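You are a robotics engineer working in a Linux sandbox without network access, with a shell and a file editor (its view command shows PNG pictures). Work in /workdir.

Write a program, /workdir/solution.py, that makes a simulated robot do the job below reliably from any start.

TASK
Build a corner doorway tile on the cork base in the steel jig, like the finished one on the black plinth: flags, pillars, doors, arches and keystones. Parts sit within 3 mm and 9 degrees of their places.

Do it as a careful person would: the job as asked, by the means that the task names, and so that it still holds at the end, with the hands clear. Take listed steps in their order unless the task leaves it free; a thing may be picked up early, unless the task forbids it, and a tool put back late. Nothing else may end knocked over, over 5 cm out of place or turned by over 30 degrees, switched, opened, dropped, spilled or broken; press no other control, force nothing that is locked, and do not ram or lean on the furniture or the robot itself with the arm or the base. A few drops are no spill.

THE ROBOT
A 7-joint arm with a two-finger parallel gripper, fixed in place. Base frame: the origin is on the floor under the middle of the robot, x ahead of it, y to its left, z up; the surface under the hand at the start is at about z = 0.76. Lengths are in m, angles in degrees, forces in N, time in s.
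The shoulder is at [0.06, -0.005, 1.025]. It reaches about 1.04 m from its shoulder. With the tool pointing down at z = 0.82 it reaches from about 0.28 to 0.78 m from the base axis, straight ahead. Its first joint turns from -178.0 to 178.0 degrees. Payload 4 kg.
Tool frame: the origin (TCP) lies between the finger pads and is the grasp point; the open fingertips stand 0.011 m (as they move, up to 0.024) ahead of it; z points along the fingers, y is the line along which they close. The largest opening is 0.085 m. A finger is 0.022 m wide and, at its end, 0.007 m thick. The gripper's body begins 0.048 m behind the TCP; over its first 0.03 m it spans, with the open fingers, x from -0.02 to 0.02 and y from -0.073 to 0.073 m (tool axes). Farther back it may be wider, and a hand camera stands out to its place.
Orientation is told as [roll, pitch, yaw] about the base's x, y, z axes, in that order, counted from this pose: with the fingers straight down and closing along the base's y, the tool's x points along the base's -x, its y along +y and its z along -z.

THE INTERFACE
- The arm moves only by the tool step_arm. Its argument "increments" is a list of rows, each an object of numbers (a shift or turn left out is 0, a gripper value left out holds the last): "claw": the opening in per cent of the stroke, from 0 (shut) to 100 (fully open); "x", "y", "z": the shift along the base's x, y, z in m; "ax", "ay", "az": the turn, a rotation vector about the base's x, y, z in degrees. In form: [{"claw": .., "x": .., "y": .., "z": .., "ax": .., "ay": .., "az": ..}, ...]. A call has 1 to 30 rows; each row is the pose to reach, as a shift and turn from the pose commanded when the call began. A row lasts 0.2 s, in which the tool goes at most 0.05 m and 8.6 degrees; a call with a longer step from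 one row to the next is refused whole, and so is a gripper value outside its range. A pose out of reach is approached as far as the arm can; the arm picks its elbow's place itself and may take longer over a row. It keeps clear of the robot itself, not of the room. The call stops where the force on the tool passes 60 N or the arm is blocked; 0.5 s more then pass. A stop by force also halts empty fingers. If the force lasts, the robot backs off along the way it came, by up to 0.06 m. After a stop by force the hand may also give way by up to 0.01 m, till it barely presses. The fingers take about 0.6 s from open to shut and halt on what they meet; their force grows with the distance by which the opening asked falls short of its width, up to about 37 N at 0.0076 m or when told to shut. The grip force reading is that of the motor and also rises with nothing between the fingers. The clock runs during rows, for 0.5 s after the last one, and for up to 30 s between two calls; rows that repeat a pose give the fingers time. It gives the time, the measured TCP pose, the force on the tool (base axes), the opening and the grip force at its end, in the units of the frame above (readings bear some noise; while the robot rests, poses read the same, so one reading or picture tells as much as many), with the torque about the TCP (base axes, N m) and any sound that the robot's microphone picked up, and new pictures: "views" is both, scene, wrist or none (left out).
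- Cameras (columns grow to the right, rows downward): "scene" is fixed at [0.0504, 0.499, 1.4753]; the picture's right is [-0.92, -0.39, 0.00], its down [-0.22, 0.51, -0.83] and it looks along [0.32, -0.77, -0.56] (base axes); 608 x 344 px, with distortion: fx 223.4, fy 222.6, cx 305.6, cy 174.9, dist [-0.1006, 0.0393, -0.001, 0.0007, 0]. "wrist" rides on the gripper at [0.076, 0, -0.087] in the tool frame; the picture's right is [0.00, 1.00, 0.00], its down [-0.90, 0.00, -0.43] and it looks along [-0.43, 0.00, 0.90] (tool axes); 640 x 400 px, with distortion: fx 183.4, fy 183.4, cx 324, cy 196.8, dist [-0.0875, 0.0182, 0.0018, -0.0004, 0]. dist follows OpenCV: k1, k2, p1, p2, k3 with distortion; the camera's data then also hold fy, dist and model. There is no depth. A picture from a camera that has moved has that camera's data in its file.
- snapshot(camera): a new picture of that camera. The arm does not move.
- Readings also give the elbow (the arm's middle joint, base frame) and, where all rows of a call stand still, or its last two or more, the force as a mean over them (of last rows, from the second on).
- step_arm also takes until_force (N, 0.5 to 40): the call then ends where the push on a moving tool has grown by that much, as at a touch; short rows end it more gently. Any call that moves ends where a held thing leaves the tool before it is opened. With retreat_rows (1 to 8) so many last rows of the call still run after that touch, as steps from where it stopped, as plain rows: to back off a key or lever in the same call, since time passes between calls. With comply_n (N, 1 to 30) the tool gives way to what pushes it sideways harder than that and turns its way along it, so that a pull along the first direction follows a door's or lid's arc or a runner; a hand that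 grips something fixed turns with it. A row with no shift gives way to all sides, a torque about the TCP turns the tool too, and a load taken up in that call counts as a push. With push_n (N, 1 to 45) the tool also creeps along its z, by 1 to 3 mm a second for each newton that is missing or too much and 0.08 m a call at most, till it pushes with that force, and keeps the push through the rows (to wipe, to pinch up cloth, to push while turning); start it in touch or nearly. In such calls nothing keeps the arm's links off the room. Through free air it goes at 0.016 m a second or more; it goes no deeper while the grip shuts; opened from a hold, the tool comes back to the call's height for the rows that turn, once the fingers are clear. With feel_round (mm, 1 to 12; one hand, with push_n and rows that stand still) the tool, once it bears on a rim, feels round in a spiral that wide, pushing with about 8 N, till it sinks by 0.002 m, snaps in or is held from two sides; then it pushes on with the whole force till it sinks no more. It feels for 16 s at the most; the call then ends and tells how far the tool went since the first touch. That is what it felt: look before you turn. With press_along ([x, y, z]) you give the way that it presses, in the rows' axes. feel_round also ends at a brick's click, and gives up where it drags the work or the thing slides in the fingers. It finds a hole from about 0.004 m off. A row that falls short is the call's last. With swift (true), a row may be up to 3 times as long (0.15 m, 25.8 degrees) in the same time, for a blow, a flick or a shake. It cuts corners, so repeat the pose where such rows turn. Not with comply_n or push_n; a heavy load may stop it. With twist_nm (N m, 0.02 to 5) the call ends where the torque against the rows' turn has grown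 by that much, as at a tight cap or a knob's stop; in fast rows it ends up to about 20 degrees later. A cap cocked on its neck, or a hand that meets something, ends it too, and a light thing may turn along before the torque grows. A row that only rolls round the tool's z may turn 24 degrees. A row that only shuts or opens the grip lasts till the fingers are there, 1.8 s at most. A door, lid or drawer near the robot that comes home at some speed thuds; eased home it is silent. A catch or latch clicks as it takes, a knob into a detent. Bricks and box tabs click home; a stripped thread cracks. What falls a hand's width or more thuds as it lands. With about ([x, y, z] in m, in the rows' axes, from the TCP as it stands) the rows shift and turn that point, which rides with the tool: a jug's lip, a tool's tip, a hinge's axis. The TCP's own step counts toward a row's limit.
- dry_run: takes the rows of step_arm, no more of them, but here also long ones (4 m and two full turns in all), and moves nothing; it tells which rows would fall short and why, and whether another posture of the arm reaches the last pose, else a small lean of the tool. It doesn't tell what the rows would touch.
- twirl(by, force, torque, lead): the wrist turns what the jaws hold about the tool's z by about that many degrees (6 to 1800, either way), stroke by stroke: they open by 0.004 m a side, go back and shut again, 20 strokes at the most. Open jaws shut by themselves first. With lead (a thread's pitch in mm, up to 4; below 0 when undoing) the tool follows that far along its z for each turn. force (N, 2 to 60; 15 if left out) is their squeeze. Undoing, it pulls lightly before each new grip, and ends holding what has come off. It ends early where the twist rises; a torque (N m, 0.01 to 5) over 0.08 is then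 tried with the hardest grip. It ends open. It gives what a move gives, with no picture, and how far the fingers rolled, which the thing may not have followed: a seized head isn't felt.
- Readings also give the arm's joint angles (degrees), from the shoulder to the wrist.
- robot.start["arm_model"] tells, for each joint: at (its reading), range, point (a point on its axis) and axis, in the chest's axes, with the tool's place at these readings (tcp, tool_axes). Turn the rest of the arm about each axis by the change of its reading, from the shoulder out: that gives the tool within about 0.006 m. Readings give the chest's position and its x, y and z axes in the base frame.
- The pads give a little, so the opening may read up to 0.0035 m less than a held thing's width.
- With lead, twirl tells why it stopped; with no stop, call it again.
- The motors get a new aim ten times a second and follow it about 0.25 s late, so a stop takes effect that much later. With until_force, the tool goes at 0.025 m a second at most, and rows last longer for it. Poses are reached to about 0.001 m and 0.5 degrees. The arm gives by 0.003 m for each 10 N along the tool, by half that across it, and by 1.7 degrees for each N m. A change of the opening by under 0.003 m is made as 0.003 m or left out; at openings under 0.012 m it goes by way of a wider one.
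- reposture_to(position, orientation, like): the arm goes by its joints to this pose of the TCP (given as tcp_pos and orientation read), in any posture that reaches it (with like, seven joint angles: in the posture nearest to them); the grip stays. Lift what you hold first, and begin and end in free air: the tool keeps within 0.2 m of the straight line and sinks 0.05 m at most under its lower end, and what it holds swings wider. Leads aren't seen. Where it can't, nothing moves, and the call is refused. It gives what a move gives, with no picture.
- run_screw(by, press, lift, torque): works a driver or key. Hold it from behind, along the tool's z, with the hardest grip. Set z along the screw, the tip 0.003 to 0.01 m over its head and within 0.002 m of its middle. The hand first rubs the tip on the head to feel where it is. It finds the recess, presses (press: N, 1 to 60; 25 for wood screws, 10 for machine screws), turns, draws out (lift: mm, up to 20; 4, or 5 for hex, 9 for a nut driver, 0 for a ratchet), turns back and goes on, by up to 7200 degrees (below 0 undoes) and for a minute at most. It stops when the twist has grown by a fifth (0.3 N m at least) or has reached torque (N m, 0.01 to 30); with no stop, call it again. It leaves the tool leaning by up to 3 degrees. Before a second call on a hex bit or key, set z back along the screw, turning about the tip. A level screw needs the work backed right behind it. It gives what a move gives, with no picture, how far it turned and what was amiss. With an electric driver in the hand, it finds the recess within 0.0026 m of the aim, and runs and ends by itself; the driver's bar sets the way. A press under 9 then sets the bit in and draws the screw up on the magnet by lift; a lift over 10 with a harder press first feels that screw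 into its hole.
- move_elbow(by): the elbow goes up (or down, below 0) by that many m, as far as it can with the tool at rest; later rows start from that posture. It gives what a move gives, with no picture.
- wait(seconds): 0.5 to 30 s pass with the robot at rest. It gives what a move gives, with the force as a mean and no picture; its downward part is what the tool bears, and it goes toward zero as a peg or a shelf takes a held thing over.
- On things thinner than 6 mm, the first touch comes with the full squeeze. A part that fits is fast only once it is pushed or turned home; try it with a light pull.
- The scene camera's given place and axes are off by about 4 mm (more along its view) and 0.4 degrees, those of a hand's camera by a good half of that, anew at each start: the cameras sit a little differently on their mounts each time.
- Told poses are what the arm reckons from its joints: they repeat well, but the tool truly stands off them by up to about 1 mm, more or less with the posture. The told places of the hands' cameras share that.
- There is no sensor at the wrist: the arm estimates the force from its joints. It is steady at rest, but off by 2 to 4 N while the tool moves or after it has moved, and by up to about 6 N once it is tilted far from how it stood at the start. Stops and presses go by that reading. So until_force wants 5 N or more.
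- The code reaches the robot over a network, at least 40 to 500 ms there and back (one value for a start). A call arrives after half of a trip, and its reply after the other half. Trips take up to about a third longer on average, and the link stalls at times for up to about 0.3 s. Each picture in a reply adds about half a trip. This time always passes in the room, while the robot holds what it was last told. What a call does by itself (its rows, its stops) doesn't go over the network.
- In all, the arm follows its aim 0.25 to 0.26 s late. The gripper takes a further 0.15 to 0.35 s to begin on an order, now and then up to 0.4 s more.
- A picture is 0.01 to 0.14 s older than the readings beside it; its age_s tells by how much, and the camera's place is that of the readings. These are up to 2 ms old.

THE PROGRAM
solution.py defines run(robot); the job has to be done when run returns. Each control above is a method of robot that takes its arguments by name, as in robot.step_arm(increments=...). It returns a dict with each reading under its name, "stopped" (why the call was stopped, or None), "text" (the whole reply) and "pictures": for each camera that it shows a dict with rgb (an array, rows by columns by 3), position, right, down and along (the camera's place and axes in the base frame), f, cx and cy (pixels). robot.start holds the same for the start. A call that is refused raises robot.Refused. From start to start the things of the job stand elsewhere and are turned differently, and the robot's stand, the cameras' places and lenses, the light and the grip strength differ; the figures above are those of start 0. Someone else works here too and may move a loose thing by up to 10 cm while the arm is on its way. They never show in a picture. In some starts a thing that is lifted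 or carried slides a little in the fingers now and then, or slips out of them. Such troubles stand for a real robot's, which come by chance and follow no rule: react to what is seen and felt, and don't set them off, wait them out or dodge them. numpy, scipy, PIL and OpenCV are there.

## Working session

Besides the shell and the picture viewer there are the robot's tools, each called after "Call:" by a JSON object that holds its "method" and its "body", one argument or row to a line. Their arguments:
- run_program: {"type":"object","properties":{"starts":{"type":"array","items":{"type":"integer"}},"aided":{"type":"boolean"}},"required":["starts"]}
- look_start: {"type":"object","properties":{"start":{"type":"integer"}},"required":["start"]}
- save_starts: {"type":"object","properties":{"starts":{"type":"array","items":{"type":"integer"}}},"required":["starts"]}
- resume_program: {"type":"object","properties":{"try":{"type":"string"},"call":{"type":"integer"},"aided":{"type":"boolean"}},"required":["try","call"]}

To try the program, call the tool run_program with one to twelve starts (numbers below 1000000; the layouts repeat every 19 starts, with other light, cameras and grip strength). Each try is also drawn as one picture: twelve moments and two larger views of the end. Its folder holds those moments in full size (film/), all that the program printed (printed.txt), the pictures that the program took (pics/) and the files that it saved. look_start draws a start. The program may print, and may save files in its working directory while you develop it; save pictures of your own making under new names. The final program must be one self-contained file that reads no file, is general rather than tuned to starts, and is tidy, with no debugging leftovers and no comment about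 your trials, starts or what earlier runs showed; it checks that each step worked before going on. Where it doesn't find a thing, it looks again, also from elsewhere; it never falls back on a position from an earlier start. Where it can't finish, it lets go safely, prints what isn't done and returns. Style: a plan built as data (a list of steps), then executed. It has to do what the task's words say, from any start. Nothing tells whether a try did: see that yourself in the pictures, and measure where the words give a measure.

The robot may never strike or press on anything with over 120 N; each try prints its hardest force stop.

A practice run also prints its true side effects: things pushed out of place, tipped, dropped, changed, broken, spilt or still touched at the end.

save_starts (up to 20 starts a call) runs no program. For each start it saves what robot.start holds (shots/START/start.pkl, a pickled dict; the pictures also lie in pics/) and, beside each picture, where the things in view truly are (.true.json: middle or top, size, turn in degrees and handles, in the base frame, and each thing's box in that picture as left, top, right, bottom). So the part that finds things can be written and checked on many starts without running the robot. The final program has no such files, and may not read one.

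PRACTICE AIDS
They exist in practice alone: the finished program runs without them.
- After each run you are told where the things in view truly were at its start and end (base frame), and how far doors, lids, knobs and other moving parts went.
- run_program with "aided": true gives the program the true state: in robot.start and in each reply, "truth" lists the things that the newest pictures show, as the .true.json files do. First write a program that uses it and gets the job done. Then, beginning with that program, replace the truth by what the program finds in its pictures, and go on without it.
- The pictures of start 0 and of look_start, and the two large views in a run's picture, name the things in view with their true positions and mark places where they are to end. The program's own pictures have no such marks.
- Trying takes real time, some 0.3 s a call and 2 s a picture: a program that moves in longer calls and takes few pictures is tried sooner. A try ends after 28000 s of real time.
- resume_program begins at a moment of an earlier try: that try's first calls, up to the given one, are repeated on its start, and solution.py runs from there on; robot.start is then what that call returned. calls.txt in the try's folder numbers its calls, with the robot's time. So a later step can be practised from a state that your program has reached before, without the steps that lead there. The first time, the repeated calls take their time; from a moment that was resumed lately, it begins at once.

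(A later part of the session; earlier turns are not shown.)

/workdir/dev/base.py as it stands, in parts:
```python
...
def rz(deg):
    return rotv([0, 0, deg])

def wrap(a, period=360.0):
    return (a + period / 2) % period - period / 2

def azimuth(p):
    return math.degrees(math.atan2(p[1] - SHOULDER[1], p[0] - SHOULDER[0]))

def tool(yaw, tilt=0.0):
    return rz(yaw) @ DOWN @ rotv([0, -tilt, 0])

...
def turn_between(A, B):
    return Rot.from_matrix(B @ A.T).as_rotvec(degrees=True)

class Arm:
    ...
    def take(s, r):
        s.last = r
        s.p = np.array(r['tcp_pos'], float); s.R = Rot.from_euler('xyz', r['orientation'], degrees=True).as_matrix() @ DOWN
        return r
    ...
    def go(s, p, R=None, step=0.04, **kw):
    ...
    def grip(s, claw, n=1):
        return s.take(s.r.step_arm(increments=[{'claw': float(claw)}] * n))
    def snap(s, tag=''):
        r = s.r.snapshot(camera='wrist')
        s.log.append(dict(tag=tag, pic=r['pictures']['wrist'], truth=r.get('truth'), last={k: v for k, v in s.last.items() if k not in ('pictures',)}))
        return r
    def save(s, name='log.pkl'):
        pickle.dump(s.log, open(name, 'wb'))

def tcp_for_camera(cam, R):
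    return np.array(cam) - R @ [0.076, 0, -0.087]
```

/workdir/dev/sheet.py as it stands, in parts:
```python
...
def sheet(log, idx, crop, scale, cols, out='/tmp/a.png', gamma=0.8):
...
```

View /tmp/a.png

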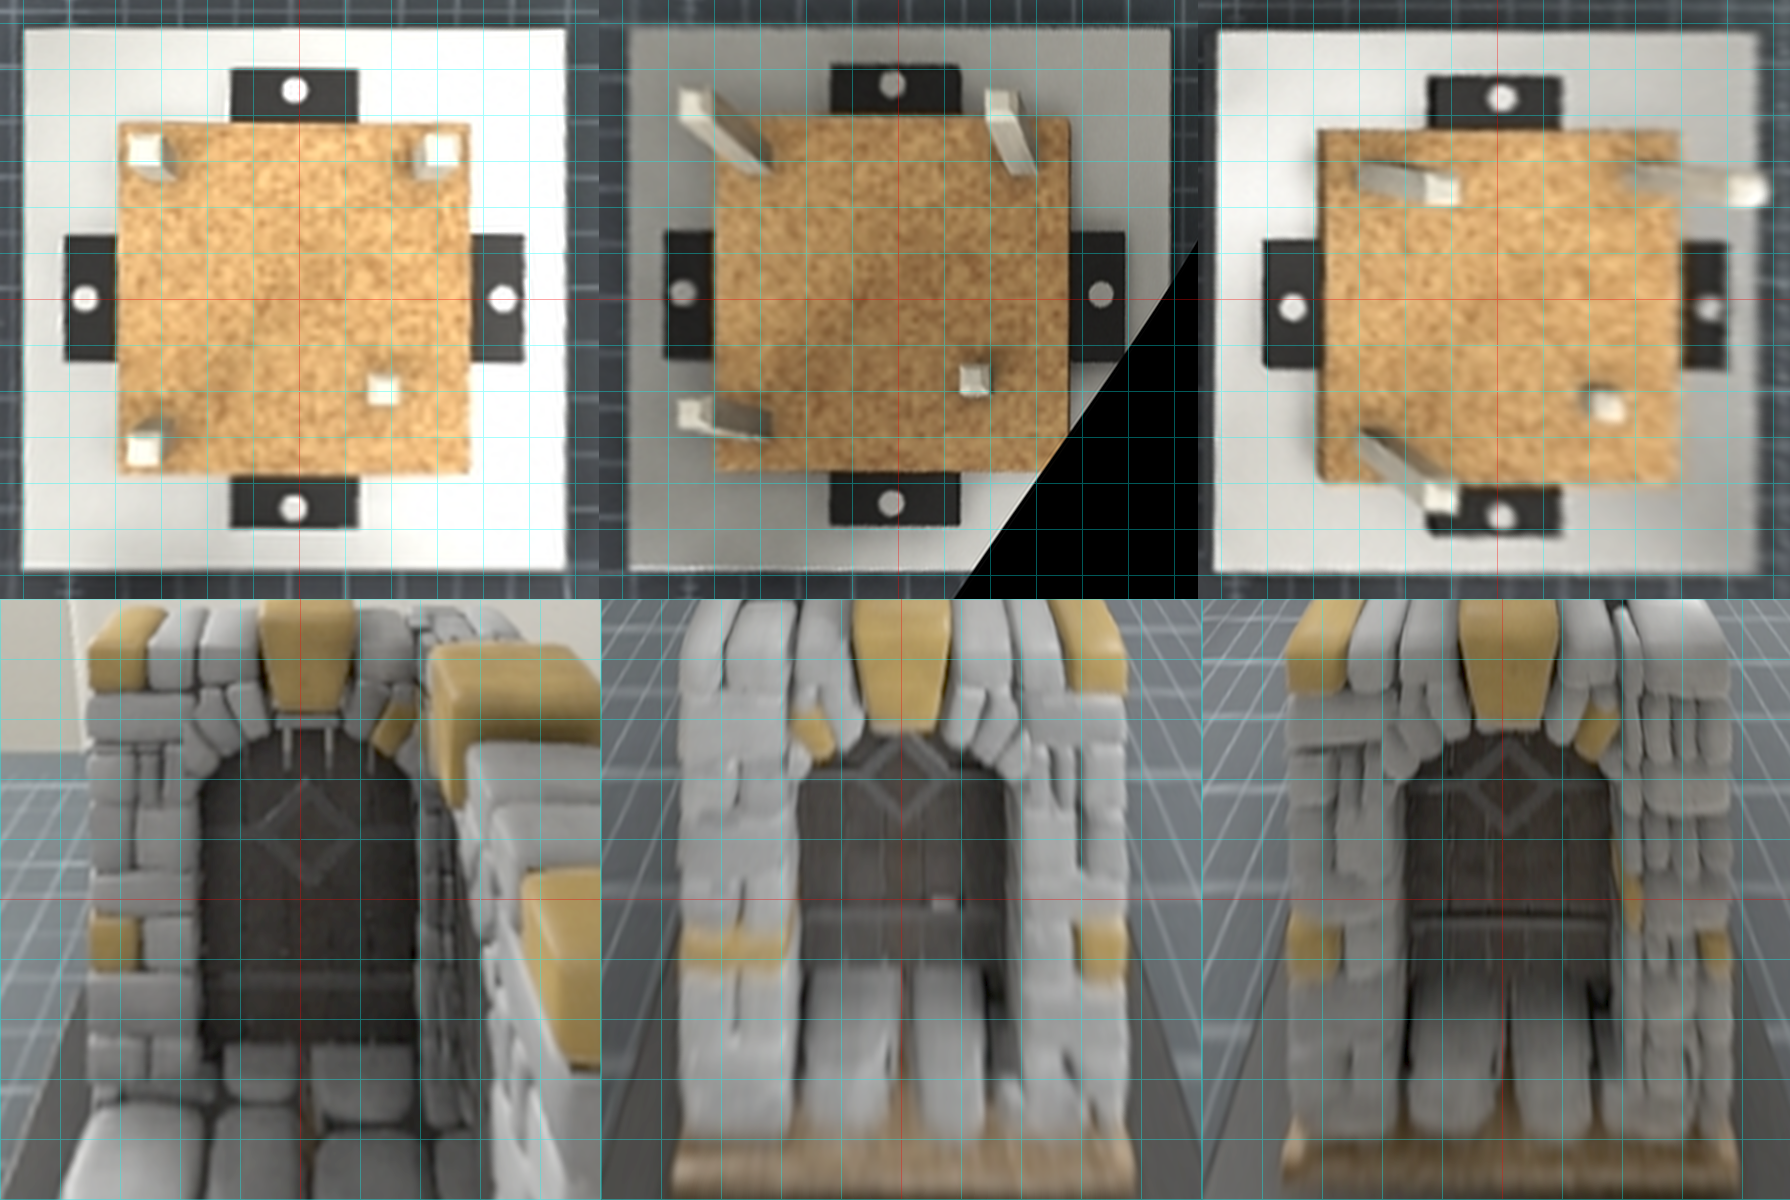

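```bash
cd /workdir; cat > dev/ex4.py <<'EOF'
TABLE = 0.76
def tip_ahead(width):
    return 0.011 + math.sqrt(0.05715**2 - (width / 2 - 0.005)**2) - 0.0431 - 0.001

CORK = 0.770
# name, x, y, z, yaw, grip axes (tool yaw in part frame mod 180), width, tip height, grip x
PLAN = [('plain floor flag', 19, -19, 0, 0, (0, 90), 37, 2, 0),
        ('holed floor flag', 19, 19, 0, -90, (0,), 37, 2, 0),
        ('holed floor flag', -19, -19, 0, 90, (90,), 37, 2, 0),
        ('holed floor flag', -19, 19, 0, 0, (0, 90), 37, 4.0, 0),
        ('corner pillar', -28.5, 28.5, 9, 0, (0, 90), 19, 50, 0),
        ('door jamb', 28.5, 28.5, 9, 0, (0,), 19, 26, 0),
        ('door jamb', -28.5, -28.5, 9, -90, (0,), 19, 26, 0),
        ('plank door', 0, 28.5, 9, 0, (0,), 6, 38, 0),
        ('plank door', -28.5, 0, 9, -90, (0,), 6, 38, 0),
        ('stone arch', 8, 28.5, 57, 0, (0,), 19, 10, 12),
        ('stone arch', -28.5, -8, 57, -90, (0,), 19, 10, 12),
        ('ochre keystone', 0, 28.5, 70, 0, (0,), 21, 8, 0),
        ('ochre keystone', -28.5, 0, 70, -90, (0,), 21, 8, 0)]

def run(robot):
    a = Arm(robot)
    T = list(robot.start['truth'])
    jig = [t for t in T if t['name'] == 'steel tile jig'][0]
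    J = np.array(jig['centre'][:2] + [CORK]); jy = jig['yaw']
    def fine(p, R, tol=0.0004):
        for k in range(4):
            a.go(p, R)
            if np.linalg.norm((a.p - p)[:2]) < tol: break
        print('   fine', k, ((a.p - p) * 1000).round(1), turn_between(R, a.R).round(1))
    def near(name, p):
        c = [t for t in a.log[-1]['truth'] if t['name'] == name]
        if c:
            t = min(c, key=lambda t: np.linalg.norm(np.array(t['centre']) - p)); 
            return t
    try:
      for name, x, y, z, yaw, axes, w, tip, gx in PLAN:
        t = [t for t in T if t['name'] == name][0]; T.remove(t)
        c = np.array(t['centre']); goal = J + rz(jy) @ [x, y, z] / 1000; gy = jy + yaw
        opts = [g + k for g in axes for k in (0, 180)]
        g = min(opts, key=lambda g: max(abs(wrap(t['yaw'] + g - azimuth(c) - 180)), abs(wrap(gy + g - azimuth(goal) - 180))))
        R = tool(t['yaw'] + g)
        a.go([a.p[0], a.p[1], 0.91]); a.go([c[0], c[1], 0.91], R, claw=(w + 14) / 0.85)
        a.snap(name + ' above'); t = near(name, c); c = np.array(t['centre']); R = tool(t['yaw'] + g)
        off = np.array([gx / 1000, 0, tip / 1000 + tip_ahead(w / 1000)])
        p = np.r_[c[:2], t['foot_top_z'][0]] + rz(t['yaw']) @ off
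        print(name, t, g)
        a.go(p + [0, 0, 0.03], R); a.snap(name + ' pre'); fine(p, R)
        a.grip(0); print('   grip', a.last['grip_width'], a.last['gripper_force'], a.last['ft_force'], a.last['tcp_pos'])
        a.snap(name + ' gripped'); print('   ', near(name, c))
        off = rz(-t['yaw']) @ (a.p - np.r_[c[:2], t['foot_top_z'][0]]); off[1 if g % 180 == 0 else 0] = 0
        hz = 0.86 + off[2] + 0.003
        a.go([a.p[0], a.p[1], hz], R)
        q = goal + rz(gy) @ off; R2 = tool(gy + g)
        a.go([q[0], q[1], hz], R2)
        lift = {'plain floor flag': 0.010, 'holed floor flag': 0.028, 'corner pillar': 0.019, 'door jamb': 0.019, 'plank door': 0.080, 'stone arch': 0.032, 'ochre keystone': 0.02}[name]
        fine(q + [0, 0, lift], R2)
        a.snap(name + ' hover'); print('   ', near(name, goal), 'goal', goal.round(4), gy, a.last['ft_force'])
        a.go(a.p - [0, 0, lift + 0.004], step=0.005, until_force=8)
        print('   down', a.last['stopped'], ((a.p - q) * 1000).round(1), a.last['ft_force'], a.last['text'].count('sound'), a.last['grip_width'])
        a.snap(name + ' down'); print('   ', near(name, goal))
        a.grip((w + 8) / 0.85)
        a.go(a.p + [0, 0, 0.05])
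        a.snap(name + ' left'); print('   ', near(name, goal))
      a.go(tcp_for_camera(J + [0, 0, 0.22], a.R)); a.snap('end')
    finally:
        a.save()
EOF
cat dev/base.py dev/ex4.py > solution.py
```

```text
(no output)
```

Call:
{"method": "run_program", "body": {
  "starts": [12],
  "aided": true
}}

```text
start 12: the program ran to its end; ended at 305 s after 265 calls; force stops 0; side effects: none; picture: runs/006_start12/film.png
truly, at the start (base frame, m): holed floor flag middle [0.215, -0.271, 0.764], turned 155.0 degrees; holed floor flag middle [0.306, -0.188, 0.764], turned -94.0 degrees; holed floor flag middle [0.428, -0.081, 0.764], turned -9.0 degrees; plain floor flag middle [0.546, -0.229, 0.764], turned -3.0 degrees; corner pillar middle [0.271, -0.252, 0.798], turned 149.0 degrees; door jamb middle [0.2, -0.463, 0.788], turned -70.0 degrees; door jamb middle [0.397, -0.143, 0.788], turned 75.0 degrees; plank door middle [0.262, -0.411, 0.795], turned -147.0 degrees; plank door middle [0.239, -0.376, 0.795], turned -147.0 degrees; stone arch middle [0.322, -0.345, 0.774], turned 170.0 degrees; stone arch middle [0.474, -0.029, 0.774], turned 137.0 degrees; ochre keystone middle [0.548, -0.12, 0.768], turned -64.0 degrees; ochre keystone middle [0.63, -0.17, 0.768], turned -41.0 degrees; finished sample tile middle [0.622, -0.021, 0.818], turned -135.0 degrees; steel tile jig middle [0.421, -0.251, 0.777], turned -135.0 degrees; rough plaster cast middle [0.502, -0.361, 0.766], turned -135.0 degrees
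truly, at the end (base frame, m): holed floor flag middle [0.42, -0.278, 0.776], turned 136.0 degrees; holed floor flag middle [0.421, -0.224, 0.776], turned -45.0 degrees; holed floor flag middle [0.448, -0.251, 0.776], turned -135.0 degrees; plain floor flag middle [0.394, -0.251, 0.776], turned -135.0 degrees; corner pillar middle [0.462, -0.25, 0.819], turned -135.0 degrees; door jamb middle [0.42, -0.291, 0.809], turned -135.0 degrees; door jamb middle [0.421, -0.21, 0.809], turned 136.0 degrees; plank door middle [0.205, -0.568, 0.769], turned -36.0 degrees; plank door middle [0.441, -0.23, 0.811], turned 136.0 degrees; stone arch middle [0.436, -0.276, 0.841], turned -135.0 degrees; stone arch middle [0.436, -0.224, 0.843], turned 138.0 degrees; ochre keystone middle [0.443, -0.269, 0.85], turned -135.0 degrees; ochre keystone middle [0.441, -0.231, 0.854], turned 137.0 degrees; steel tile jig middle [0.421, -0.251, 0.777], turned -135.0 degrees; rough plaster cast middle [0.502, -0.361, 0.766], turned -135.0 degrees; slotted parts holder middle [0.251, -0.393, 0.769], turned -147.0 degrees
op_z': [0.829, 0.857]}
    {'name': 'stone arch', 'centre': [0.435, -0.225, 0.843], 'size': [0.06, 0.019, 0.028], 'yaw': 135.0, 'tilt': 0, 'foot_top_z': [0.829, 0.857]}
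ochre keystone {'name': 'ochre keystone', 'centre': [0.548, -0.12, 0.768], 'size': [0.018, 0.021, 0.017], 'yaw': -64.0, 'tilt': 0, 'foot_top_z': [0.76, 0.777]} 180
   fine 1 [ 0.1  0.2 -0.6] [0.2 0.1 0.4]
   grip 0.0209 37.5 [-0.8, 1.1, -1.3] [0.548, -0.1204, 0.7909]
    {'name': 'ochre keystone', 'centre': [0.548, -0.12, 0.769], 'size': [0.018, 0.021, 0.017], 'yaw': -64.0, 'tilt': 0, 'foot_top_z': [0.76, 0.777]}
   fine 0 [0.  0.1 1. ] [-0.1 -0.1  0.1]
    {'name': 'ochre keystone', 'centre': [0.441, -0.271, 0.87], 'size': [0.018, 0.021, 0.017], 'yaw': -135.0, 'tilt': 0, 'foot_top_z': [0.861, 0.878]} goal [ 0.4412 -0.2712  0.84  ] -135.0 [-0.5, 1.8, -1.9]
   down stopped in row 5: the force on the tool changed by as much as was asked; the commanded pose now lies on the row's line, as far along as the tool got [0.4 0.9 3.5] [-2.0, 1.4, -0.4] 0 0.0209
    {'name': 'ochre keystone', 'centre': [0.441, -0.27, 0.852], 'size': [0.018, 0.021, 0.017], 'yaw': -135.0, 'tilt': 0, 'foot_top_z': [0.844, 0.861]}
    {'name': 'ochre keystone', 'centre': [0.443, -0.269, 0.851], 'size': [0.018, 0.021, 0.017], 'yaw': -135.0, 'tilt': 7, 'foot_top_z': [0.841, 0.86]}
ochre keystone {'name': 'ochre keystone', 'centre': [0.63, -0.17, 0.768], 'size': [0.018, 0.021, 0.017], 'yaw': -41.0, 'tilt': 0, 'foot_top_z': [0.76, 0.777]} 0
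   fine 0 [ 0.3  0.1 -0.7] [ 0.3  0.  -0.1]
   grip 0.0209 38.1 [-0.2, 0.0, -0.8] [0.6302, -0.1699, 0.7911]
    {'name': 'ochre keystone', 'centre': [0.63, -0.17, 0.769], 'size': [0.018, 0.021, 0.017], 'yaw': -40.0, 'tilt': 0, 'foot_top_z': [0.76, 0.777]}
   fine 3 [ 0.  -0.5  0.8] [-0.5  0.1 -0.1]
    {'name': 'ochre keystone', 'centre': [0.441, -0.231, 0.869], 'size': [0.018, 0.021, 0.017], 'yaw': 135.0, 'tilt': 0, 'foot_top_z': [0.861, 0.878]} goal [ 0.4412 -0.2308  0.84  ] -225.0 [-0.6, 0.6, -1.1]
   down stopped in row 5: the force on the tool changed by as much as was asked; the commanded pose now lies on the row's line, as far along as the tool got [0.5 0.2 8.9] [0.2, 1.5, 0.0] 0 0.0209
    {'name': 'ochre keystone', 'centre': [0.441, -0.231, 0.857], 'size': [0.018, 0.021, 0.017], 'yaw': 135.0, 'tilt': 1, 'foot_top_z': [0.849, 0.866]}
    {'name': 'ochre keystone', 'centre': [0.441, -0.231, 0.854], 'size': [0.018, 0.021, 0.017], 'yaw': 137.0, 'tilt': 0, 'foot_top_z': [0.845, 0.862]}
```

```bash
cd /workdir; cat runs/006_start12/printed.txt | sed -E "s/'name': '[a-z ]*', //; s/, 'box.*\]\}//; s/'size': \[[^]]*\], //; s/'//g"
```

```text
plain floor flag {centre: [0.546, -0.229, 0.764], yaw: -3.0, tilt: 0, foot_top_z: [0.76, 0.769]} 180
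   fine 3 [ 0.3 -0.6 -0. ] [ 0.   0.2 -0.1]
   grip 0.0371 38.1 [-0.9, -0.4, 0.6] [0.5458, -0.2293, 0.7839]
    {centre: [0.545, -0.229, 0.765], yaw: -3.0, tilt: 0, foot_top_z: [0.76, 0.769]}
   fine 0 [ 0.1 -0.2 -0.5] [ 0.2  0.2 -0.1]
    {centre: [0.394, -0.25, 0.784], yaw: -135.0, tilt: 0, foot_top_z: [0.779, 0.788]} goal [ 0.3941 -0.251   0.77  ] -135.0 [-1.4, 0.4, 0.2]
   down stopped in row 3: the force on the tool changed by as much as was asked; the commanded pose now lies on the rows line, as far along as the tool got [-1.  -0.4  2.1] [-1.2, 0.6, 0.8] 0 0.0371
    {centre: [0.394, -0.251, 0.777], yaw: -135.0, tilt: 0, foot_top_z: [0.772, 0.781]}
    {centre: [0.394, -0.251, 0.776], yaw: -135.0, tilt: 0, foot_top_z: [0.772, 0.781]}
holed floor flag {centre: [0.215, -0.271, 0.764], yaw: 155.0, tilt: 0, foot_top_z: [0.76, 0.769]} 0
   fine 3 [-0.3 -0.1  0.4] [-0.2 -0.4 -0. ]
   grip 0.0371 37.9 [-1.9, 0.7, 0.0] [0.2146, -0.2711, 0.7848]
    {centre: [0.215, -0.271, 0.765], yaw: 155.0, tilt: 0, foot_top_z: [0.76, 0.769]}
   fine 1 [0.2 0.2 0.5] [-0.1 -0.1  0.1]
    {centre: [0.421, -0.278, 0.803], yaw: 135.0, tilt: 0, foot_top_z: [0.798, 0.808]} goal [ 0.421  -0.2779  0.77  ] -225.0 [-0.3, 0.5, -0.9]
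   down stopped in row 4: the force on the tool changed by as much as was asked; the commanded pose now lies on the rows line, as far along as the tool got [ 0.4 -0.1 20.2] [-1.7, 0.6, 0.1] 0 0.0371
    {centre: [0.421, -0.278, 0.795], yaw: 135.0, tilt: 0, foot_top_z: [0.79, 0.8]}
    {centre: [0.42, -0.278, 0.776], yaw: 135.0, tilt: 0, foot_top_z: [0.772, 0.781]}
holed floor flag {centre: [0.306, -0.188, 0.764], yaw: -94.0, tilt: 0, foot_top_z: [0.76, 0.769]} 270
   fine 0 [0.1 0.  0.6] [-0.1  0.   0.2]
   grip 0.0371 37.3 [-2.0, 1.4, -0.6] [0.306, -0.1879, 0.7851]
    {centre: [0.306, -0.188, 0.765], yaw: -94.0, tilt: 0, foot_top_z: [0.76, 0.769]}
   fine 0 [0.3 0.2 0.5] [ 0.1 -0.1 -0.3]
    {centre: [0.422, -0.224, 0.803], yaw: -46.0, tilt: 0, foot_top_z: [0.799, 0.808]} goal [ 0.421  -0.2241  0.77  ] -45.0 [0.0, 0.9, -0.8]
   down stopped in row 4: the force on the tool changed by as much as was asked; the commanded pose now lies on the rows line, as far along as the tool got [ 0.2 -0.2 20.5] [-3.3, 1.7, 0.7] 0 0.0371
    {centre: [0.422, -0.224, 0.795], yaw: -46.0, tilt: 0, foot_top_z: [0.791, 0.8]}
    {centre: [0.421, -0.224, 0.776], yaw: -45.0, tilt: 0, foot_top_z: [0.772, 0.781]}
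holed floor flag {centre: [0.428, -0.081, 0.764], yaw: -9.0, tilt: 0, foot_top_z: [0.76, 0.769]} 270
   fine 1 [-0.3 -0.1 -0.1] [-0.1 -0.3 -0.3]
   grip 0.0367 37.8 [-1.3, -0.6, 0.0] [0.4277, -0.081, 0.786]
    {centre: [0.428, -0.081, 0.765], yaw: -9.0, tilt: 0, foot_top_z: [0.76, 0.769]}
   fine 2 [ 0.1  0.3 -0.8] [ 0.1 -0.2 -0.2]
    {centre: [0.448, -0.251, 0.802], yaw: -135.0, tilt: 1, foot_top_z: [0.797, 0.807]} goal [ 0.4479 -0.251   0.77  ] -135.0 [-1.4, 1.7, -1.3]
   down stopped in row 4: the force on the tool changed by as much as was asked; the commanded pose now lies on the rows line, as far along as the tool got [ 0.2  0.3 20.3] [-1.7, 0.7, -0.9] 0 0.0367
    {centre: [0.448, -0.251, 0.795], yaw: -135.0, tilt: 1, foot_top_z: [0.79, 0.8]}
    {centre: [0.448, -0.251, 0.787], yaw: -135.0, tilt: 41, foot_top_z: [0.771, 0.802]}
corner pillar {centre: [0.271, -0.252, 0.798], yaw: 149.0, tilt: 0, foot_top_z: [0.76, 0.836]} 270
   fine 0 [ 0.   0.3 -1.2] [-0.1  0.1  0.1]
   grip 0.0191 37.4 [-1.3, 1.6, -0.1] [0.2711, -0.2519, 0.8332]
    {centre: [0.271, -0.252, 0.798], yaw: 149.0, tilt: 0, foot_top_z: [0.76, 0.836]}
   fine 0 [-0.   0.1 -0.1] [-0.   0.3  0.3]
    {centre: [0.461, -0.251, 0.836], yaw: -135.0, tilt: 1, foot_top_z: [0.798, 0.874]} goal [ 0.4613 -0.251   0.779 ] -135.0 [-1.7, 1.8, -0.2]
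   down stopped in row 5: the force on the tool changed by as much as was asked; the commanded pose now lies on the rows line, as far along as the tool got [ 0.5 -0.5  2.2] [-1.4, -0.1, -0.2] 0 0.0191
    {centre: [0.461, -0.251, 0.819], yaw: -135.0, tilt: 1, foot_top_z: [0.781, 0.857]}
    {centre: [0.461, -0.251, 0.819], yaw: -135.0, tilt: 0, foot_top_z: [0.781, 0.857]}
door jamb {centre: [0.2, -0.463, 0.788], yaw: -70.0, tilt: 0, foot_top_z: [0.76, 0.816]} 180
   fine 3 [-0.2 -0.4 -0.7] [ 0.1 -0.3 -0. ]
   grip 0.0187 37.3 [-2.0, 1.0, 0.9] [0.1997, -0.4634, 0.8092]
    {centre: [0.2, -0.463, 0.788], yaw: -70.0, tilt: 0, foot_top_z: [0.76, 0.816]}
   fine 3 [-0.8 -0.6 -0.7] [-0.1  0.  -0.3]
    {centre: [0.42, -0.292, 0.825], yaw: -136.0, tilt: 0, foot_top_z: [0.797, 0.853]} goal [ 0.421  -0.2913  0.779 ] -135.0 [-0.1, 1.8, 0.0]
   down stopped in row 5: the force on the tool changed by as much as was asked; the commanded pose now lies on the rows line, as far along as the tool got [-0.6 -0.   2. ] [-0.5, 2.2, -0.7] 0 0.0187
    {centre: [0.42, -0.291, 0.809], yaw: -135.0, tilt: 0, foot_top_z: [0.781, 0.837]}
    {centre: [0.42, -0.291, 0.809], yaw: -135.0, tilt: 0, foot_top_z: [0.781, 0.837]}
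door jamb {centre: [0.397, -0.143, 0.788], yaw: 75.0, tilt: 0, foot_top_z: [0.76, 0.816]} 0
   fine 1 [-0.2  0.3 -0.5] [-0.4 -0.2  0.1]
   grip 0.0187 37.7 [0.8, 0.8, 1.1] [0.3969, -0.1427, 0.8095]
    {centre: [0.397, -0.143, 0.788], yaw: 75.0, tilt: 0, foot_top_z: [0.76, 0.816]}
   fine 3 [ 0.4 -0.1  2.7] [-0.4 -0.2 -0. ]
    {centre: [0.421, -0.211, 0.809], yaw: 135.0, tilt: 1, foot_top_z: [0.781, 0.837]} goal [ 0.421  -0.2107  0.779 ] -225.0 [-4.2, 0.5, 21.5]
   down stopped in row 3: the force on the tool changed by as much as was asked; the commanded pose now lies on the rows line, as far along as the tool got [ 0.2  0.4 21.7] [-0.7, 0.7, 3.1] 0 0.0187
    {centre: [0.421, -0.211, 0.809], yaw: 135.0, tilt: 1, foot_top_z: [0.781, 0.838]}
    {centre: [0.42, -0.211, 0.809], yaw: 135.0, tilt: 0, foot_top_z: [0.781, 0.837]}
plank door {centre: [0.262, -0.411, 0.795], yaw: -147.0, tilt: 0, foot_top_z: [0.765, 0.825]} 0
   fine 3 [ 0.5 -0.8  0.1] [0. 0. 0.]
   grip 0.0061 36.3 [-1.4, 1.8, -1.4] [0.2625, -0.4118, 0.8269]
    {centre: [0.262, -0.411, 0.795], yaw: -147.0, tilt: 1, foot_top_z: [0.765, 0.825]}
   fine 0 [-0.2 -0.2 -0.1] [0.  0.  0.2]
    {centre: [0.239, -0.376, 0.795], yaw: -147.0, tilt: 0, foot_top_z: [0.765, 0.825]} goal [ 0.4412 -0.2712  0.779 ] -135.0 [-1.1, 0.2, -0.3]
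   down None [ 0.4 -0.4 -4.4] [-0.3, 1.7, 0.1] 0 0.0
    {centre: [0.239, -0.376, 0.795], yaw: -147.0, tilt: 0, foot_top_z: [0.765, 0.825]}
    {centre: [0.239, -0.376, 0.795], yaw: -147.0, tilt: 0, foot_top_z: [0.765, 0.825]}
plank door {centre: [0.239, -0.376, 0.795], yaw: -147.0, tilt: 0, foot_top_z: [0.765, 0.825]} 0
   fine 3 [-0.2 -0.8  1.1] [-0.1  0.1  0.1]
   grip 0.0061 36.1 [-1.0, 0.1, -0.5] [0.2389, -0.3767, 0.8279]
    {centre: [0.239, -0.376, 0.795], yaw: -147.0, tilt: 1, foot_top_z: [0.765, 0.825]}
   fine 3 [ 0.4 -0.7  0.2] [-0.  -0.1  0. ]
    {centre: [0.442, -0.232, 0.889], yaw: 135.0, tilt: 1, foot_top_z: [0.859, 0.919]} goal [ 0.4412 -0.2308  0.779 ] -225.0 [-1.6, 1.1, -0.3]
   down stopped in row 17: the force on the tool changed by as much as was asked; the commanded pose now lies on the rows line, as far along as the tool got [ 0.2 -0.5  2. ] [-1.8, 1.7, 0.7] 0 0.0061
    {centre: [0.442, -0.231, 0.811], yaw: 135.0, tilt: 1, foot_top_z: [0.781, 0.841]}
    {centre: [0.442, -0.231, 0.811], yaw: 135.0, tilt: 0, foot_top_z: [0.781, 0.841]}
stone arch {centre: [0.322, -0.345, 0.774], yaw: 170.0, tilt: 0, foot_top_z: [0.76, 0.788]} 0
   fine 1 [-0.1 -0.1 -0.3] [-0.1  0.   0.2]
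   grip 0.0191 37.9 [-1.5, 1.3, 0.1] [0.3099, -0.3422, 0.7937]
    {centre: [0.322, -0.344, 0.774], yaw: 169.0, tilt: 0, foot_top_z: [0.76, 0.788]}
   fine 1 [-0.2 -0.1  0.1] [-0.  -0.1 -0.2]
    {centre: [0.435, -0.278, 0.873], yaw: -136.0, tilt: 0, foot_top_z: [0.859, 0.887]} goal [ 0.4355 -0.2768  0.827 ] -135.0 [-1.1, -0.4, -0.4]
   down stopped in row 8: the force on the tool changed by as much as was asked; the commanded pose now lies on the rows line, as far along as the tool got [-0.3 -0.2  2. ] [-0.3, 0.8, 0.6] 0 0.0191
    {centre: [0.435, -0.277, 0.843], yaw: -136.0, tilt: 0, foot_top_z: [0.829, 0.857]}
    {centre: [0.436, -0.277, 0.843], yaw: -136.0, tilt: 1, foot_top_z: [0.828, 0.857]}
stone arch {centre: [0.474, -0.029, 0.774], yaw: 137.0, tilt: 0, foot_top_z: [0.76, 0.788]} 0
   fine 3 [-0.6  0.9 -0.5] [0. 0. 0.]
   grip 0.0187 38.2 [-0.2, 0.5, -0.7] [0.4649, -0.0201, 0.7936]
    {centre: [0.474, -0.029, 0.774], yaw: 137.0, tilt: 0, foot_top_z: [0.76, 0.788]}
   fine 1 [-0.2  0.1  0.3] [0.4 0.1 0.2]
    {centre: [0.435, -0.225, 0.873], yaw: 135.0, tilt: 0, foot_top_z: [0.859, 0.887]} goal [ 0.4355 -0.2252  0.827 ] -225.0 [-0.7, 0.8, -0.9]
   down stopped in row 8: the force on the tool changed by as much as was asked; the commanded pose now lies on the rows line, as far along as the tool got [ 0.3 -0.3  2.1] [-2.8, 1.0, -0.7] 0 0.0187
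    {centre: [0.435, -0.225, 0.843], yaw: 135.0, tilt: 0, foot_top_z: [0.829, 0.857]}
    {centre: [0.435, -0.225, 0.843], yaw: 135.0, tilt: 0, foot_top_z: [0.829, 0.857]}
ochre keystone {centre: [0.548, -0.12, 0.768], yaw: -64.0, tilt: 0, foot_top_z: [0.76, 0.777]} 180
   fine 1 [ 0.1  0.2 -0.6] [0.2 0.1 0.4]
   grip 0.0209 37.5 [-0.8, 1.1, -1.3] [0.548, -0.1204, 0.7909]
    {centre: [0.548, -0.12, 0.769], yaw: -64.0, tilt: 0, foot_top_z: [0.76, 0.777]}
   fine 0 [0.  0.1 1. ] [-0.1 -0.1  0.1]
    {centre: [0.441, -0.271, 0.87], yaw: -135.0, tilt: 0, foot_top_z: [0.861, 0.878]} goal [ 0.4412 -0.2712  0.84  ] -135.0 [-0.5, 1.8, -1.9]
   down stopped in row 5: the force on the tool changed by as much as was asked; the commanded pose now lies on the rows line, as far along as the tool got [0.4 0.9 3.5] [-2.0, 1.4, -0.4] 0 0.0209
    {centre: [0.441, -0.27, 0.852], yaw: -135.0, tilt: 0, foot_top_z: [0.844, 0.861]}
    {centre: [0.443, -0.269, 0.851], yaw: -135.0, tilt: 7, foot_top_z: [0.841, 0.86]}
ochre keystone {centre: [0.63, -0.17, 0.768], yaw: -41.0, tilt: 0, foot_top_z: [0.76, 0.777]} 0
   fine 0 [ 0.3  0.1 -0.7] [ 0.3  0.  -0.1]
   grip 0.0209 38.1 [-0.2, 0.0, -0.8] [0.6302, -0.1699, 0.7911]
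    {centre: [0.63, -0.17, 0.769], yaw: -40.0, tilt: 0, foot_top_z: [0.76, 0.777]}
   fine 3 [ 0.  -0.5  0.8] [-0.5  0.1 -0.1]
    {centre: [0.441, -0.231, 0.869], yaw: 135.0, tilt: 0, foot_top_z: [0.861, 0.878]} goal [ 0.4412 -0.2308  0.84  ] -225.0 [-0.6, 0.6, -1.1]
   down stopped in row 5: the force on the tool changed by as much as was asked; the commanded pose now lies on the rows line, as far along as the tool got [0.5 0.2 8.9] [0.2, 1.5, 0.0] 0 0.0209
    {centre: [0.441, -0.231, 0.857], yaw: 135.0, tilt: 1, foot_top_z: [0.849, 0.866]}
    {centre: [0.441, -0.231, 0.854], yaw: 137.0, tilt: 0, foot_top_z: [0.845, 0.862]}
```

```bash
cd /workdir/dev; python3 -c "
from sheet import *
log=pickle.load(open('../runs/006_start12/log.pkl','rb'))
idx=[i for i,l in enumerate(log) if l['tag'].endswith('hover')]
sheet(log,idx+[22,23,40,46,len(log)-1],(244,130,404,300),2,6)
"; sed -n 120,160p ../runs/006_start12/calls.txt | tr '\n' ';'
```

```text
120 136.8 s step_arm;121 138.5 s step_arm;122 138.7 s snapshot;123 140.0 s step_arm;124 140.2 s snapshot;125 141.4 s step_arm;126 142.4 s step_arm;127 143.7 s step_arm;128 144.0 s snapshot;129 145.4 s step_arm;130 147.8 s step_arm;131 149.0 s step_arm;132 149.9 s step_arm;133 150.9 s step_arm;134 151.8 s step_arm;135 152.1 s snapshot;136 153.4 s step_arm;137 153.7 s snapshot;138 155.3 s step_arm;139 156.5 s step_arm;140 156.7 s snapshot;141 157.8 s step_arm;142 160.7 s step_arm;143 161.0 s snapshot;144 162.2 s step_arm;145 162.5 s snapshot;146 163.6 s step_arm;147 164.5 s step_arm;148 165.4 s step_arm;149 166.4 s step_arm;150 167.9 s step_arm;151 168.2 s snapshot;152 170.0 s step_arm;153 170.8 s step_arm;154 172.8 s step_arm;155 173.0 s snapshot;156 177.3 s step_arm;157 177.6 s snapshot;158 179.0 s step_arm;159 180.2 s step_arm;160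 180.4 s snapshot;
```

View /tmp/a.png

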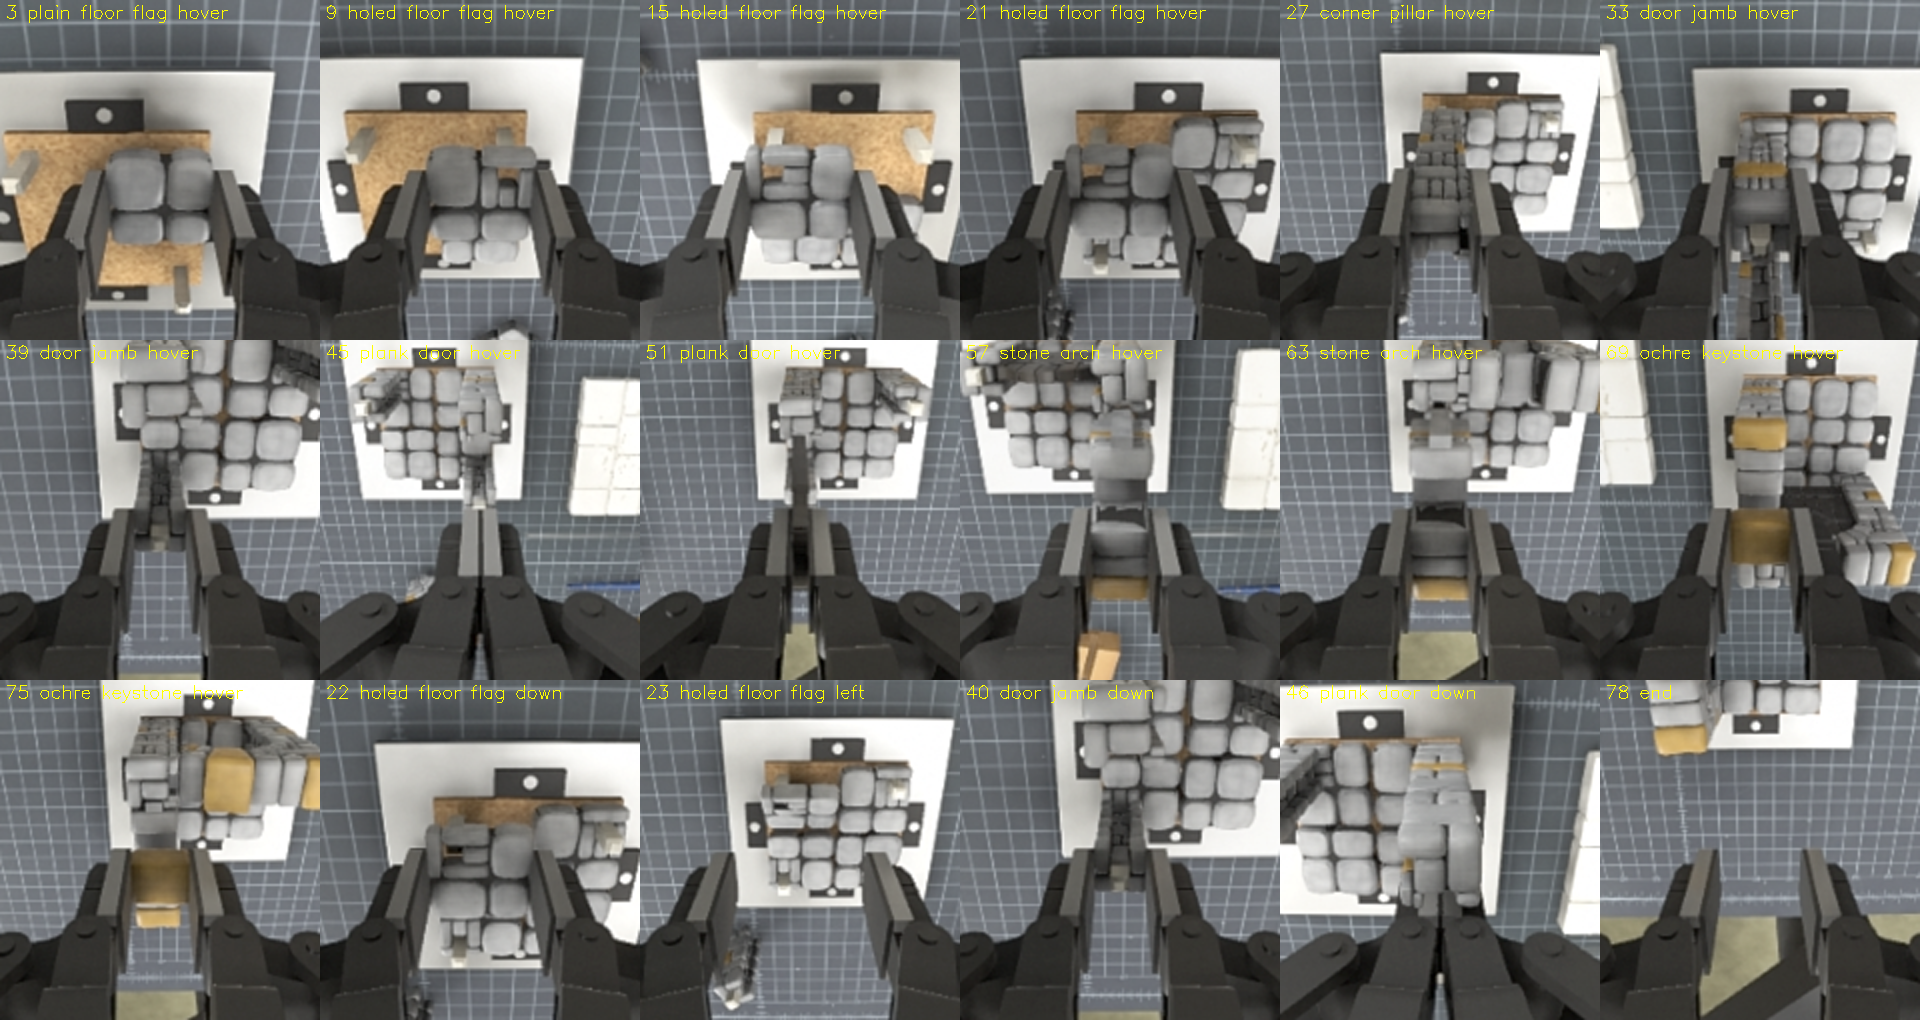

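View /workdir/runs/006_start12/film.png

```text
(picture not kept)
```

```bash
cd /workdir; cat > dev/ex5.py <<'EOF'
def tip_ahead(width):
    return 0.011 + math.sqrt(0.05715**2 - (width / 2 - 0.005)**2) - 0.0431 - 0.001
CORK = 0.772
def run(robot):
    a = Arm(robot)
    T = list(robot.start['truth'])
    jig = [t for t in T if t['name'] == 'steel tile jig'][0]
    J = np.array(jig['centre'][:2] + [CORK]); jy = jig['yaw']
    t = [t for t in T if t['name'] == 'holed floor flag'][2]
    c = np.array(t['centre']); goal = J + rz(jy) @ [19, 19, 0] / 1000; gy = jy - 90
    g = min((0, 180), key=lambda g: max(abs(wrap(t['yaw'] + g - azimuth(c) - 180)), abs(wrap(gy + g - azimuth(goal) - 180))))
    R = tool(t['yaw'] + g)
    a.go([c[0], c[1], 0.91], R, claw=60); a.snap()
    p = np.r_[c[:2], 0.762 + tip_ahead(0.037)]
    a.go(p + [0, 0, .02], R); a.go(p, R)
    print('hysteresis')
    cum = np.zeros(3); p0 = a.p.copy()
    for d in [(0,0,0)] + [(.2,0,0)]*6 + [(-.2,0,0)]*8 + [(0,.2,0)]*6 + [(0,-.2,0)]*6 + [(0,0,.3)]*4 + [(0,0,-.3)]*4:
        cum += d
        a.take(robot.step_arm(increments=[dict(x=d[0]/1000, y=d[1]/1000, z=d[2]/1000)]))
        print(d, cum.round(1), ((a.p - p0) * 1000).round(1), a.last['orientation'], a.last['joint angles'])
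    a.go(p, R); a.grip(0)
    off = a.p - np.r_[c[:2], 0.76]
    off[:2] = 0
    a.go([c[0], c[1], 0.88], R)
    q = goal + off; R2 = tool(gy + g)
    a.go([q[0], q[1], 0.88], R2)
    tr = lambda: [(x['centre'], x['yaw'], x['tilt']) for x in a.last.get('truth', []) if x['name'] == 'holed floor flag' and x['centre'][2] > 0.77]
    print(tr())
    for dx, dy in [(0,0),(.6,0),(-.6,0),(0,.6),(0,-.6),(1.2,0),(-1.2,0),(0,1.2),(0,-1.2),(1.8,0),(-1.8,0)]:
        h = q + R2 @ [dx / 1000, dy / 1000, 0] + [0, 0, 0.026]
        a.go(h, R2); a.go(h, R2)
        print('try', dx, dy, (R2.T @ (a.p - q) * 1000).round(1))
        for f in (8, 16, 25):
            a.go([a.p[0], a.p[1], q[2] - 0.003], step=0.005, until_force=f)
            print('    ', f, (R2.T @ (a.p - q) * 1000).round(1), a.last['ft_force'], tr())
            if a.p[2] < q[2] + 0.002: break
        a.go(a.p * [1, 1, 0] + [0, 0, q[2] + 0.03])
        if a.last['grip_width'] < 0.03: print('lost', a.last['text']); break
    print(a.last['text'])
EOF
cat dev/base.py dev/ex5.py > solution.py
```

```text
(no output)
```

Call:
{"method": "run_program", "body": {
  "starts": [0],
  "aided": true
}}

```text
start 0: the program ran to its end; ended at 108 s after 87 calls; force stops 0; side effects: ct jig was pushed out of place; ct jig is still touched; ct flag c is still touched; picture: runs/007_start0/film.png
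truly, at the start (base frame, m): holed floor flag middle [0.737, -0.218, 0.764], turned -71.0 degrees; holed floor flag middle [0.372, -0.244, 0.764], turned 50.0 degrees; holed floor flag middle [0.651, -0.204, 0.764], turned -179.0 degrees; plain floor flag middle [0.445, -0.176, 0.764], turned -29.0 degrees; corner pillar middle [0.288, -0.418, 0.798], turned 59.0 degrees; door jamb middle [0.421, -0.369, 0.788], turned -46.0 degrees; door jamb middle [0.315, -0.385, 0.788], turned 18.0 degrees; plank door middle [0.38, -0.479, 0.795], turned -174.0 degrees; plank door middle [0.375, -0.437, 0.795], turned -174.0 degrees; stone arch middle [0.625, -0.089, 0.774], turned 121.0 degrees; stone arch middle [0.259, -0.355, 0.774], turned 82.0 degrees; ochre keystone middle [0.591, -0.175, 0.768], turned -66.0 degrees; ochre keystone middle [0.665, -0.317, 0.768], turned -60.0 degrees; steel tile jig middle [0.527, -0.286, 0.777], turned -135.0 degrees; finished sample tile middle [0.728, -0.056, 0.818], turned -135.0 degrees; rough plaster cast middle [0.608, -0.396, 0.766], turned -135.0 degrees
truly, at the end (base frame, m): holed floor flag middle [0.737, -0.218, 0.764], turned -71.0 degrees; holed floor flag middle [0.372, -0.244, 0.764], turned 50.0 degrees; holed floor flag middle [0.523, -0.312, 0.816], turned 135.0 degrees; plain floor flag middle [0.445, -0.176, 0.764], turned -29.0 degrees; corner pillar middle [0.288, -0.418, 0.798], turned 59.0 degrees; door jamb middle [0.421, -0.369, 0.788], turned -46.0 degrees; door jamb middle [0.315, -0.385, 0.788], turned 18.0 degrees; plank door middle [0.38, -0.479, 0.795], turned -174.0 degrees; plank door middle [0.375, -0.437, 0.795], turned -174.0 degrees; stone arch middle [0.625, -0.089, 0.774], turned 121.0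 degrees; stone arch middle [0.259, -0.355, 0.774], turned 82.0 degrees; ochre keystone middle [0.591, -0.175, 0.768], turned -66.0 degrees; ochre keystone middle [0.665, -0.317, 0.768], turned -60.0 degrees; steel tile jig middle [0.526, -0.286, 0.794], turned -135.0 degrees; rough plaster cast middle [0.608, -0.396, 0.766], turned -135.0 degrees; stirring rod middle [0.594, -0.488, 0.763], turned -45.0 degrees
.7, 1.8] [([0.528, -0.313, 0.795], 135.0, 4)]
     16 [-0.3 -0.2  0. ] [-2.0, 0.5, 6.9] [([0.527, -0.313, 0.778], 135.0, 3)]
try -0.6 0 [ -0.8   0.3 -25.6]
     8 [ 0.2 -0.3 -0.2] [1.1, -1.8, 1.2] [([0.527, -0.314, 0.778], 135.0, 4)]
try 0 0.6 [ -0.3   0.4 -25.2]
     8 [  0.2   0.1 -17.1] [0.7, -1.0, 1.8] [([0.527, -0.314, 0.795], 135.0, 4)]
     16 [-0.3  0.2  0.1] [-2.9, 1.5, 6.9] [([0.527, -0.313, 0.778], 135.0, 3)]
try 0 -0.6 [  0.4   0.9 -25.8]
     8 [ -0.6  -0.2 -16.6] [0.0, -1.3, 1.9] [([0.527, -0.313, 0.794], 135.0, 4)]
     16 [-0.3  0.4 -0.1] [-1.0, -0.8, 6.0] [([0.527, -0.314, 0.778], 135.0, 4)]
try 1.2 0 [  1.   -0.1 -25.3]
     8 [  0.5  -0.9 -17.5] [0.9, -1.6, 3.2] [([0.528, -0.313, 0.795], 135.0, 3)]
     16 [  0.3  -0.8 -17.2] [0.8, -1.3, 3.3] [([0.528, -0.313, 0.795], 135.0, 4)]
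     25 [  0.8  -0.6 -16. ] [0.8, -2.5, 2.2] [([0.528, -0.314, 0.796], 135.0, 9)]
try -1.2 0 [ -1.6  -0.6 -25.9]
     8 [-0.8  0.9 -2.7] [1.2, -2.9, -2.1] [([0.526, -0.313, 0.783], 135.0, 9)]
     16 [-0.5  0.5 -2.5] [0.2, -2.1, 4.9] [([0.526, -0.313, 0.783], 135.0, 9)]
     25 [-0.4  0.6  0.2] [-1.3, -1.2, 10.0] [([0.526, -0.313, 0.78], 135.0, 8)]
try 0 1.2 [  0.    1.3 -26.2]
     8 [  0.4   0.6 -16.6] [1.2, -2.2, 1.6] [([0.527, -0.314, 0.796], 135.0, 8)]
     16 [  0.    0.6 -15.8] [0.6, -1.7, 1.2] [([0.527, -0.314, 0.796], 135.0, 9)]
     25 [-0.   4.6  0.1] [1.0, -1.5, 1.7] [([0.523, -0.312, 0.791], 135.0, 91)]
lost time_s: 108.0
tcp_pos: [0.5234, -0.3165, 0.821]
orientation: [0.9, 0.6, 134.6]
ft_force: [0.5, -0.5, -7.5]
torque: [-0.09, 0.02, -0.05]
grip_width: 0.0147
gripper_force: 36.9
joint angles: [-33.3, 46.3, 1.1, 79.7, 0.2, 53.6, -11.3]
elbow: [0.311, -0.1719, 1.3151]
joints allow a turn about the tool's z of: [200.0, -220.0]
chest position: [0.0002, -0.0, 1.0249]
chest axes: [[1.0, 0.0, -0.0001], [0.0, 1.0, 0.0001], [0.0001, -0.0001, 1.0]]
stopped in row 1: the held thing left the tool; the commanded pose is now the measured one
time_s: 108.0
tcp_pos: [0.5234, -0.3165, 0.821]
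orientation: [0.9, 0.6, 134.6]
ft_force: [0.5, -0.5, -7.5]
torque: [-0.09, 0.02, -0.05]
grip_width: 0.0147
gripper_force: 36.9
joint angles: [-33.3, 46.3, 1.1, 79.7, 0.2, 53.6, -11.3]
elbow: [0.311, -0.1719, 1.3151]
joints allow a turn about the tool's z of: [200.0, -220.0]
chest position: [0.0002, -0.0, 1.0249]
chest axes: [[1.0, 0.0, -0.0001], [0.0, 1.0, 0.0001], [0.0001, -0.0001, 1.0]]
stopped in row 1: the held thing left the tool; the commanded pose is now the measured one
```

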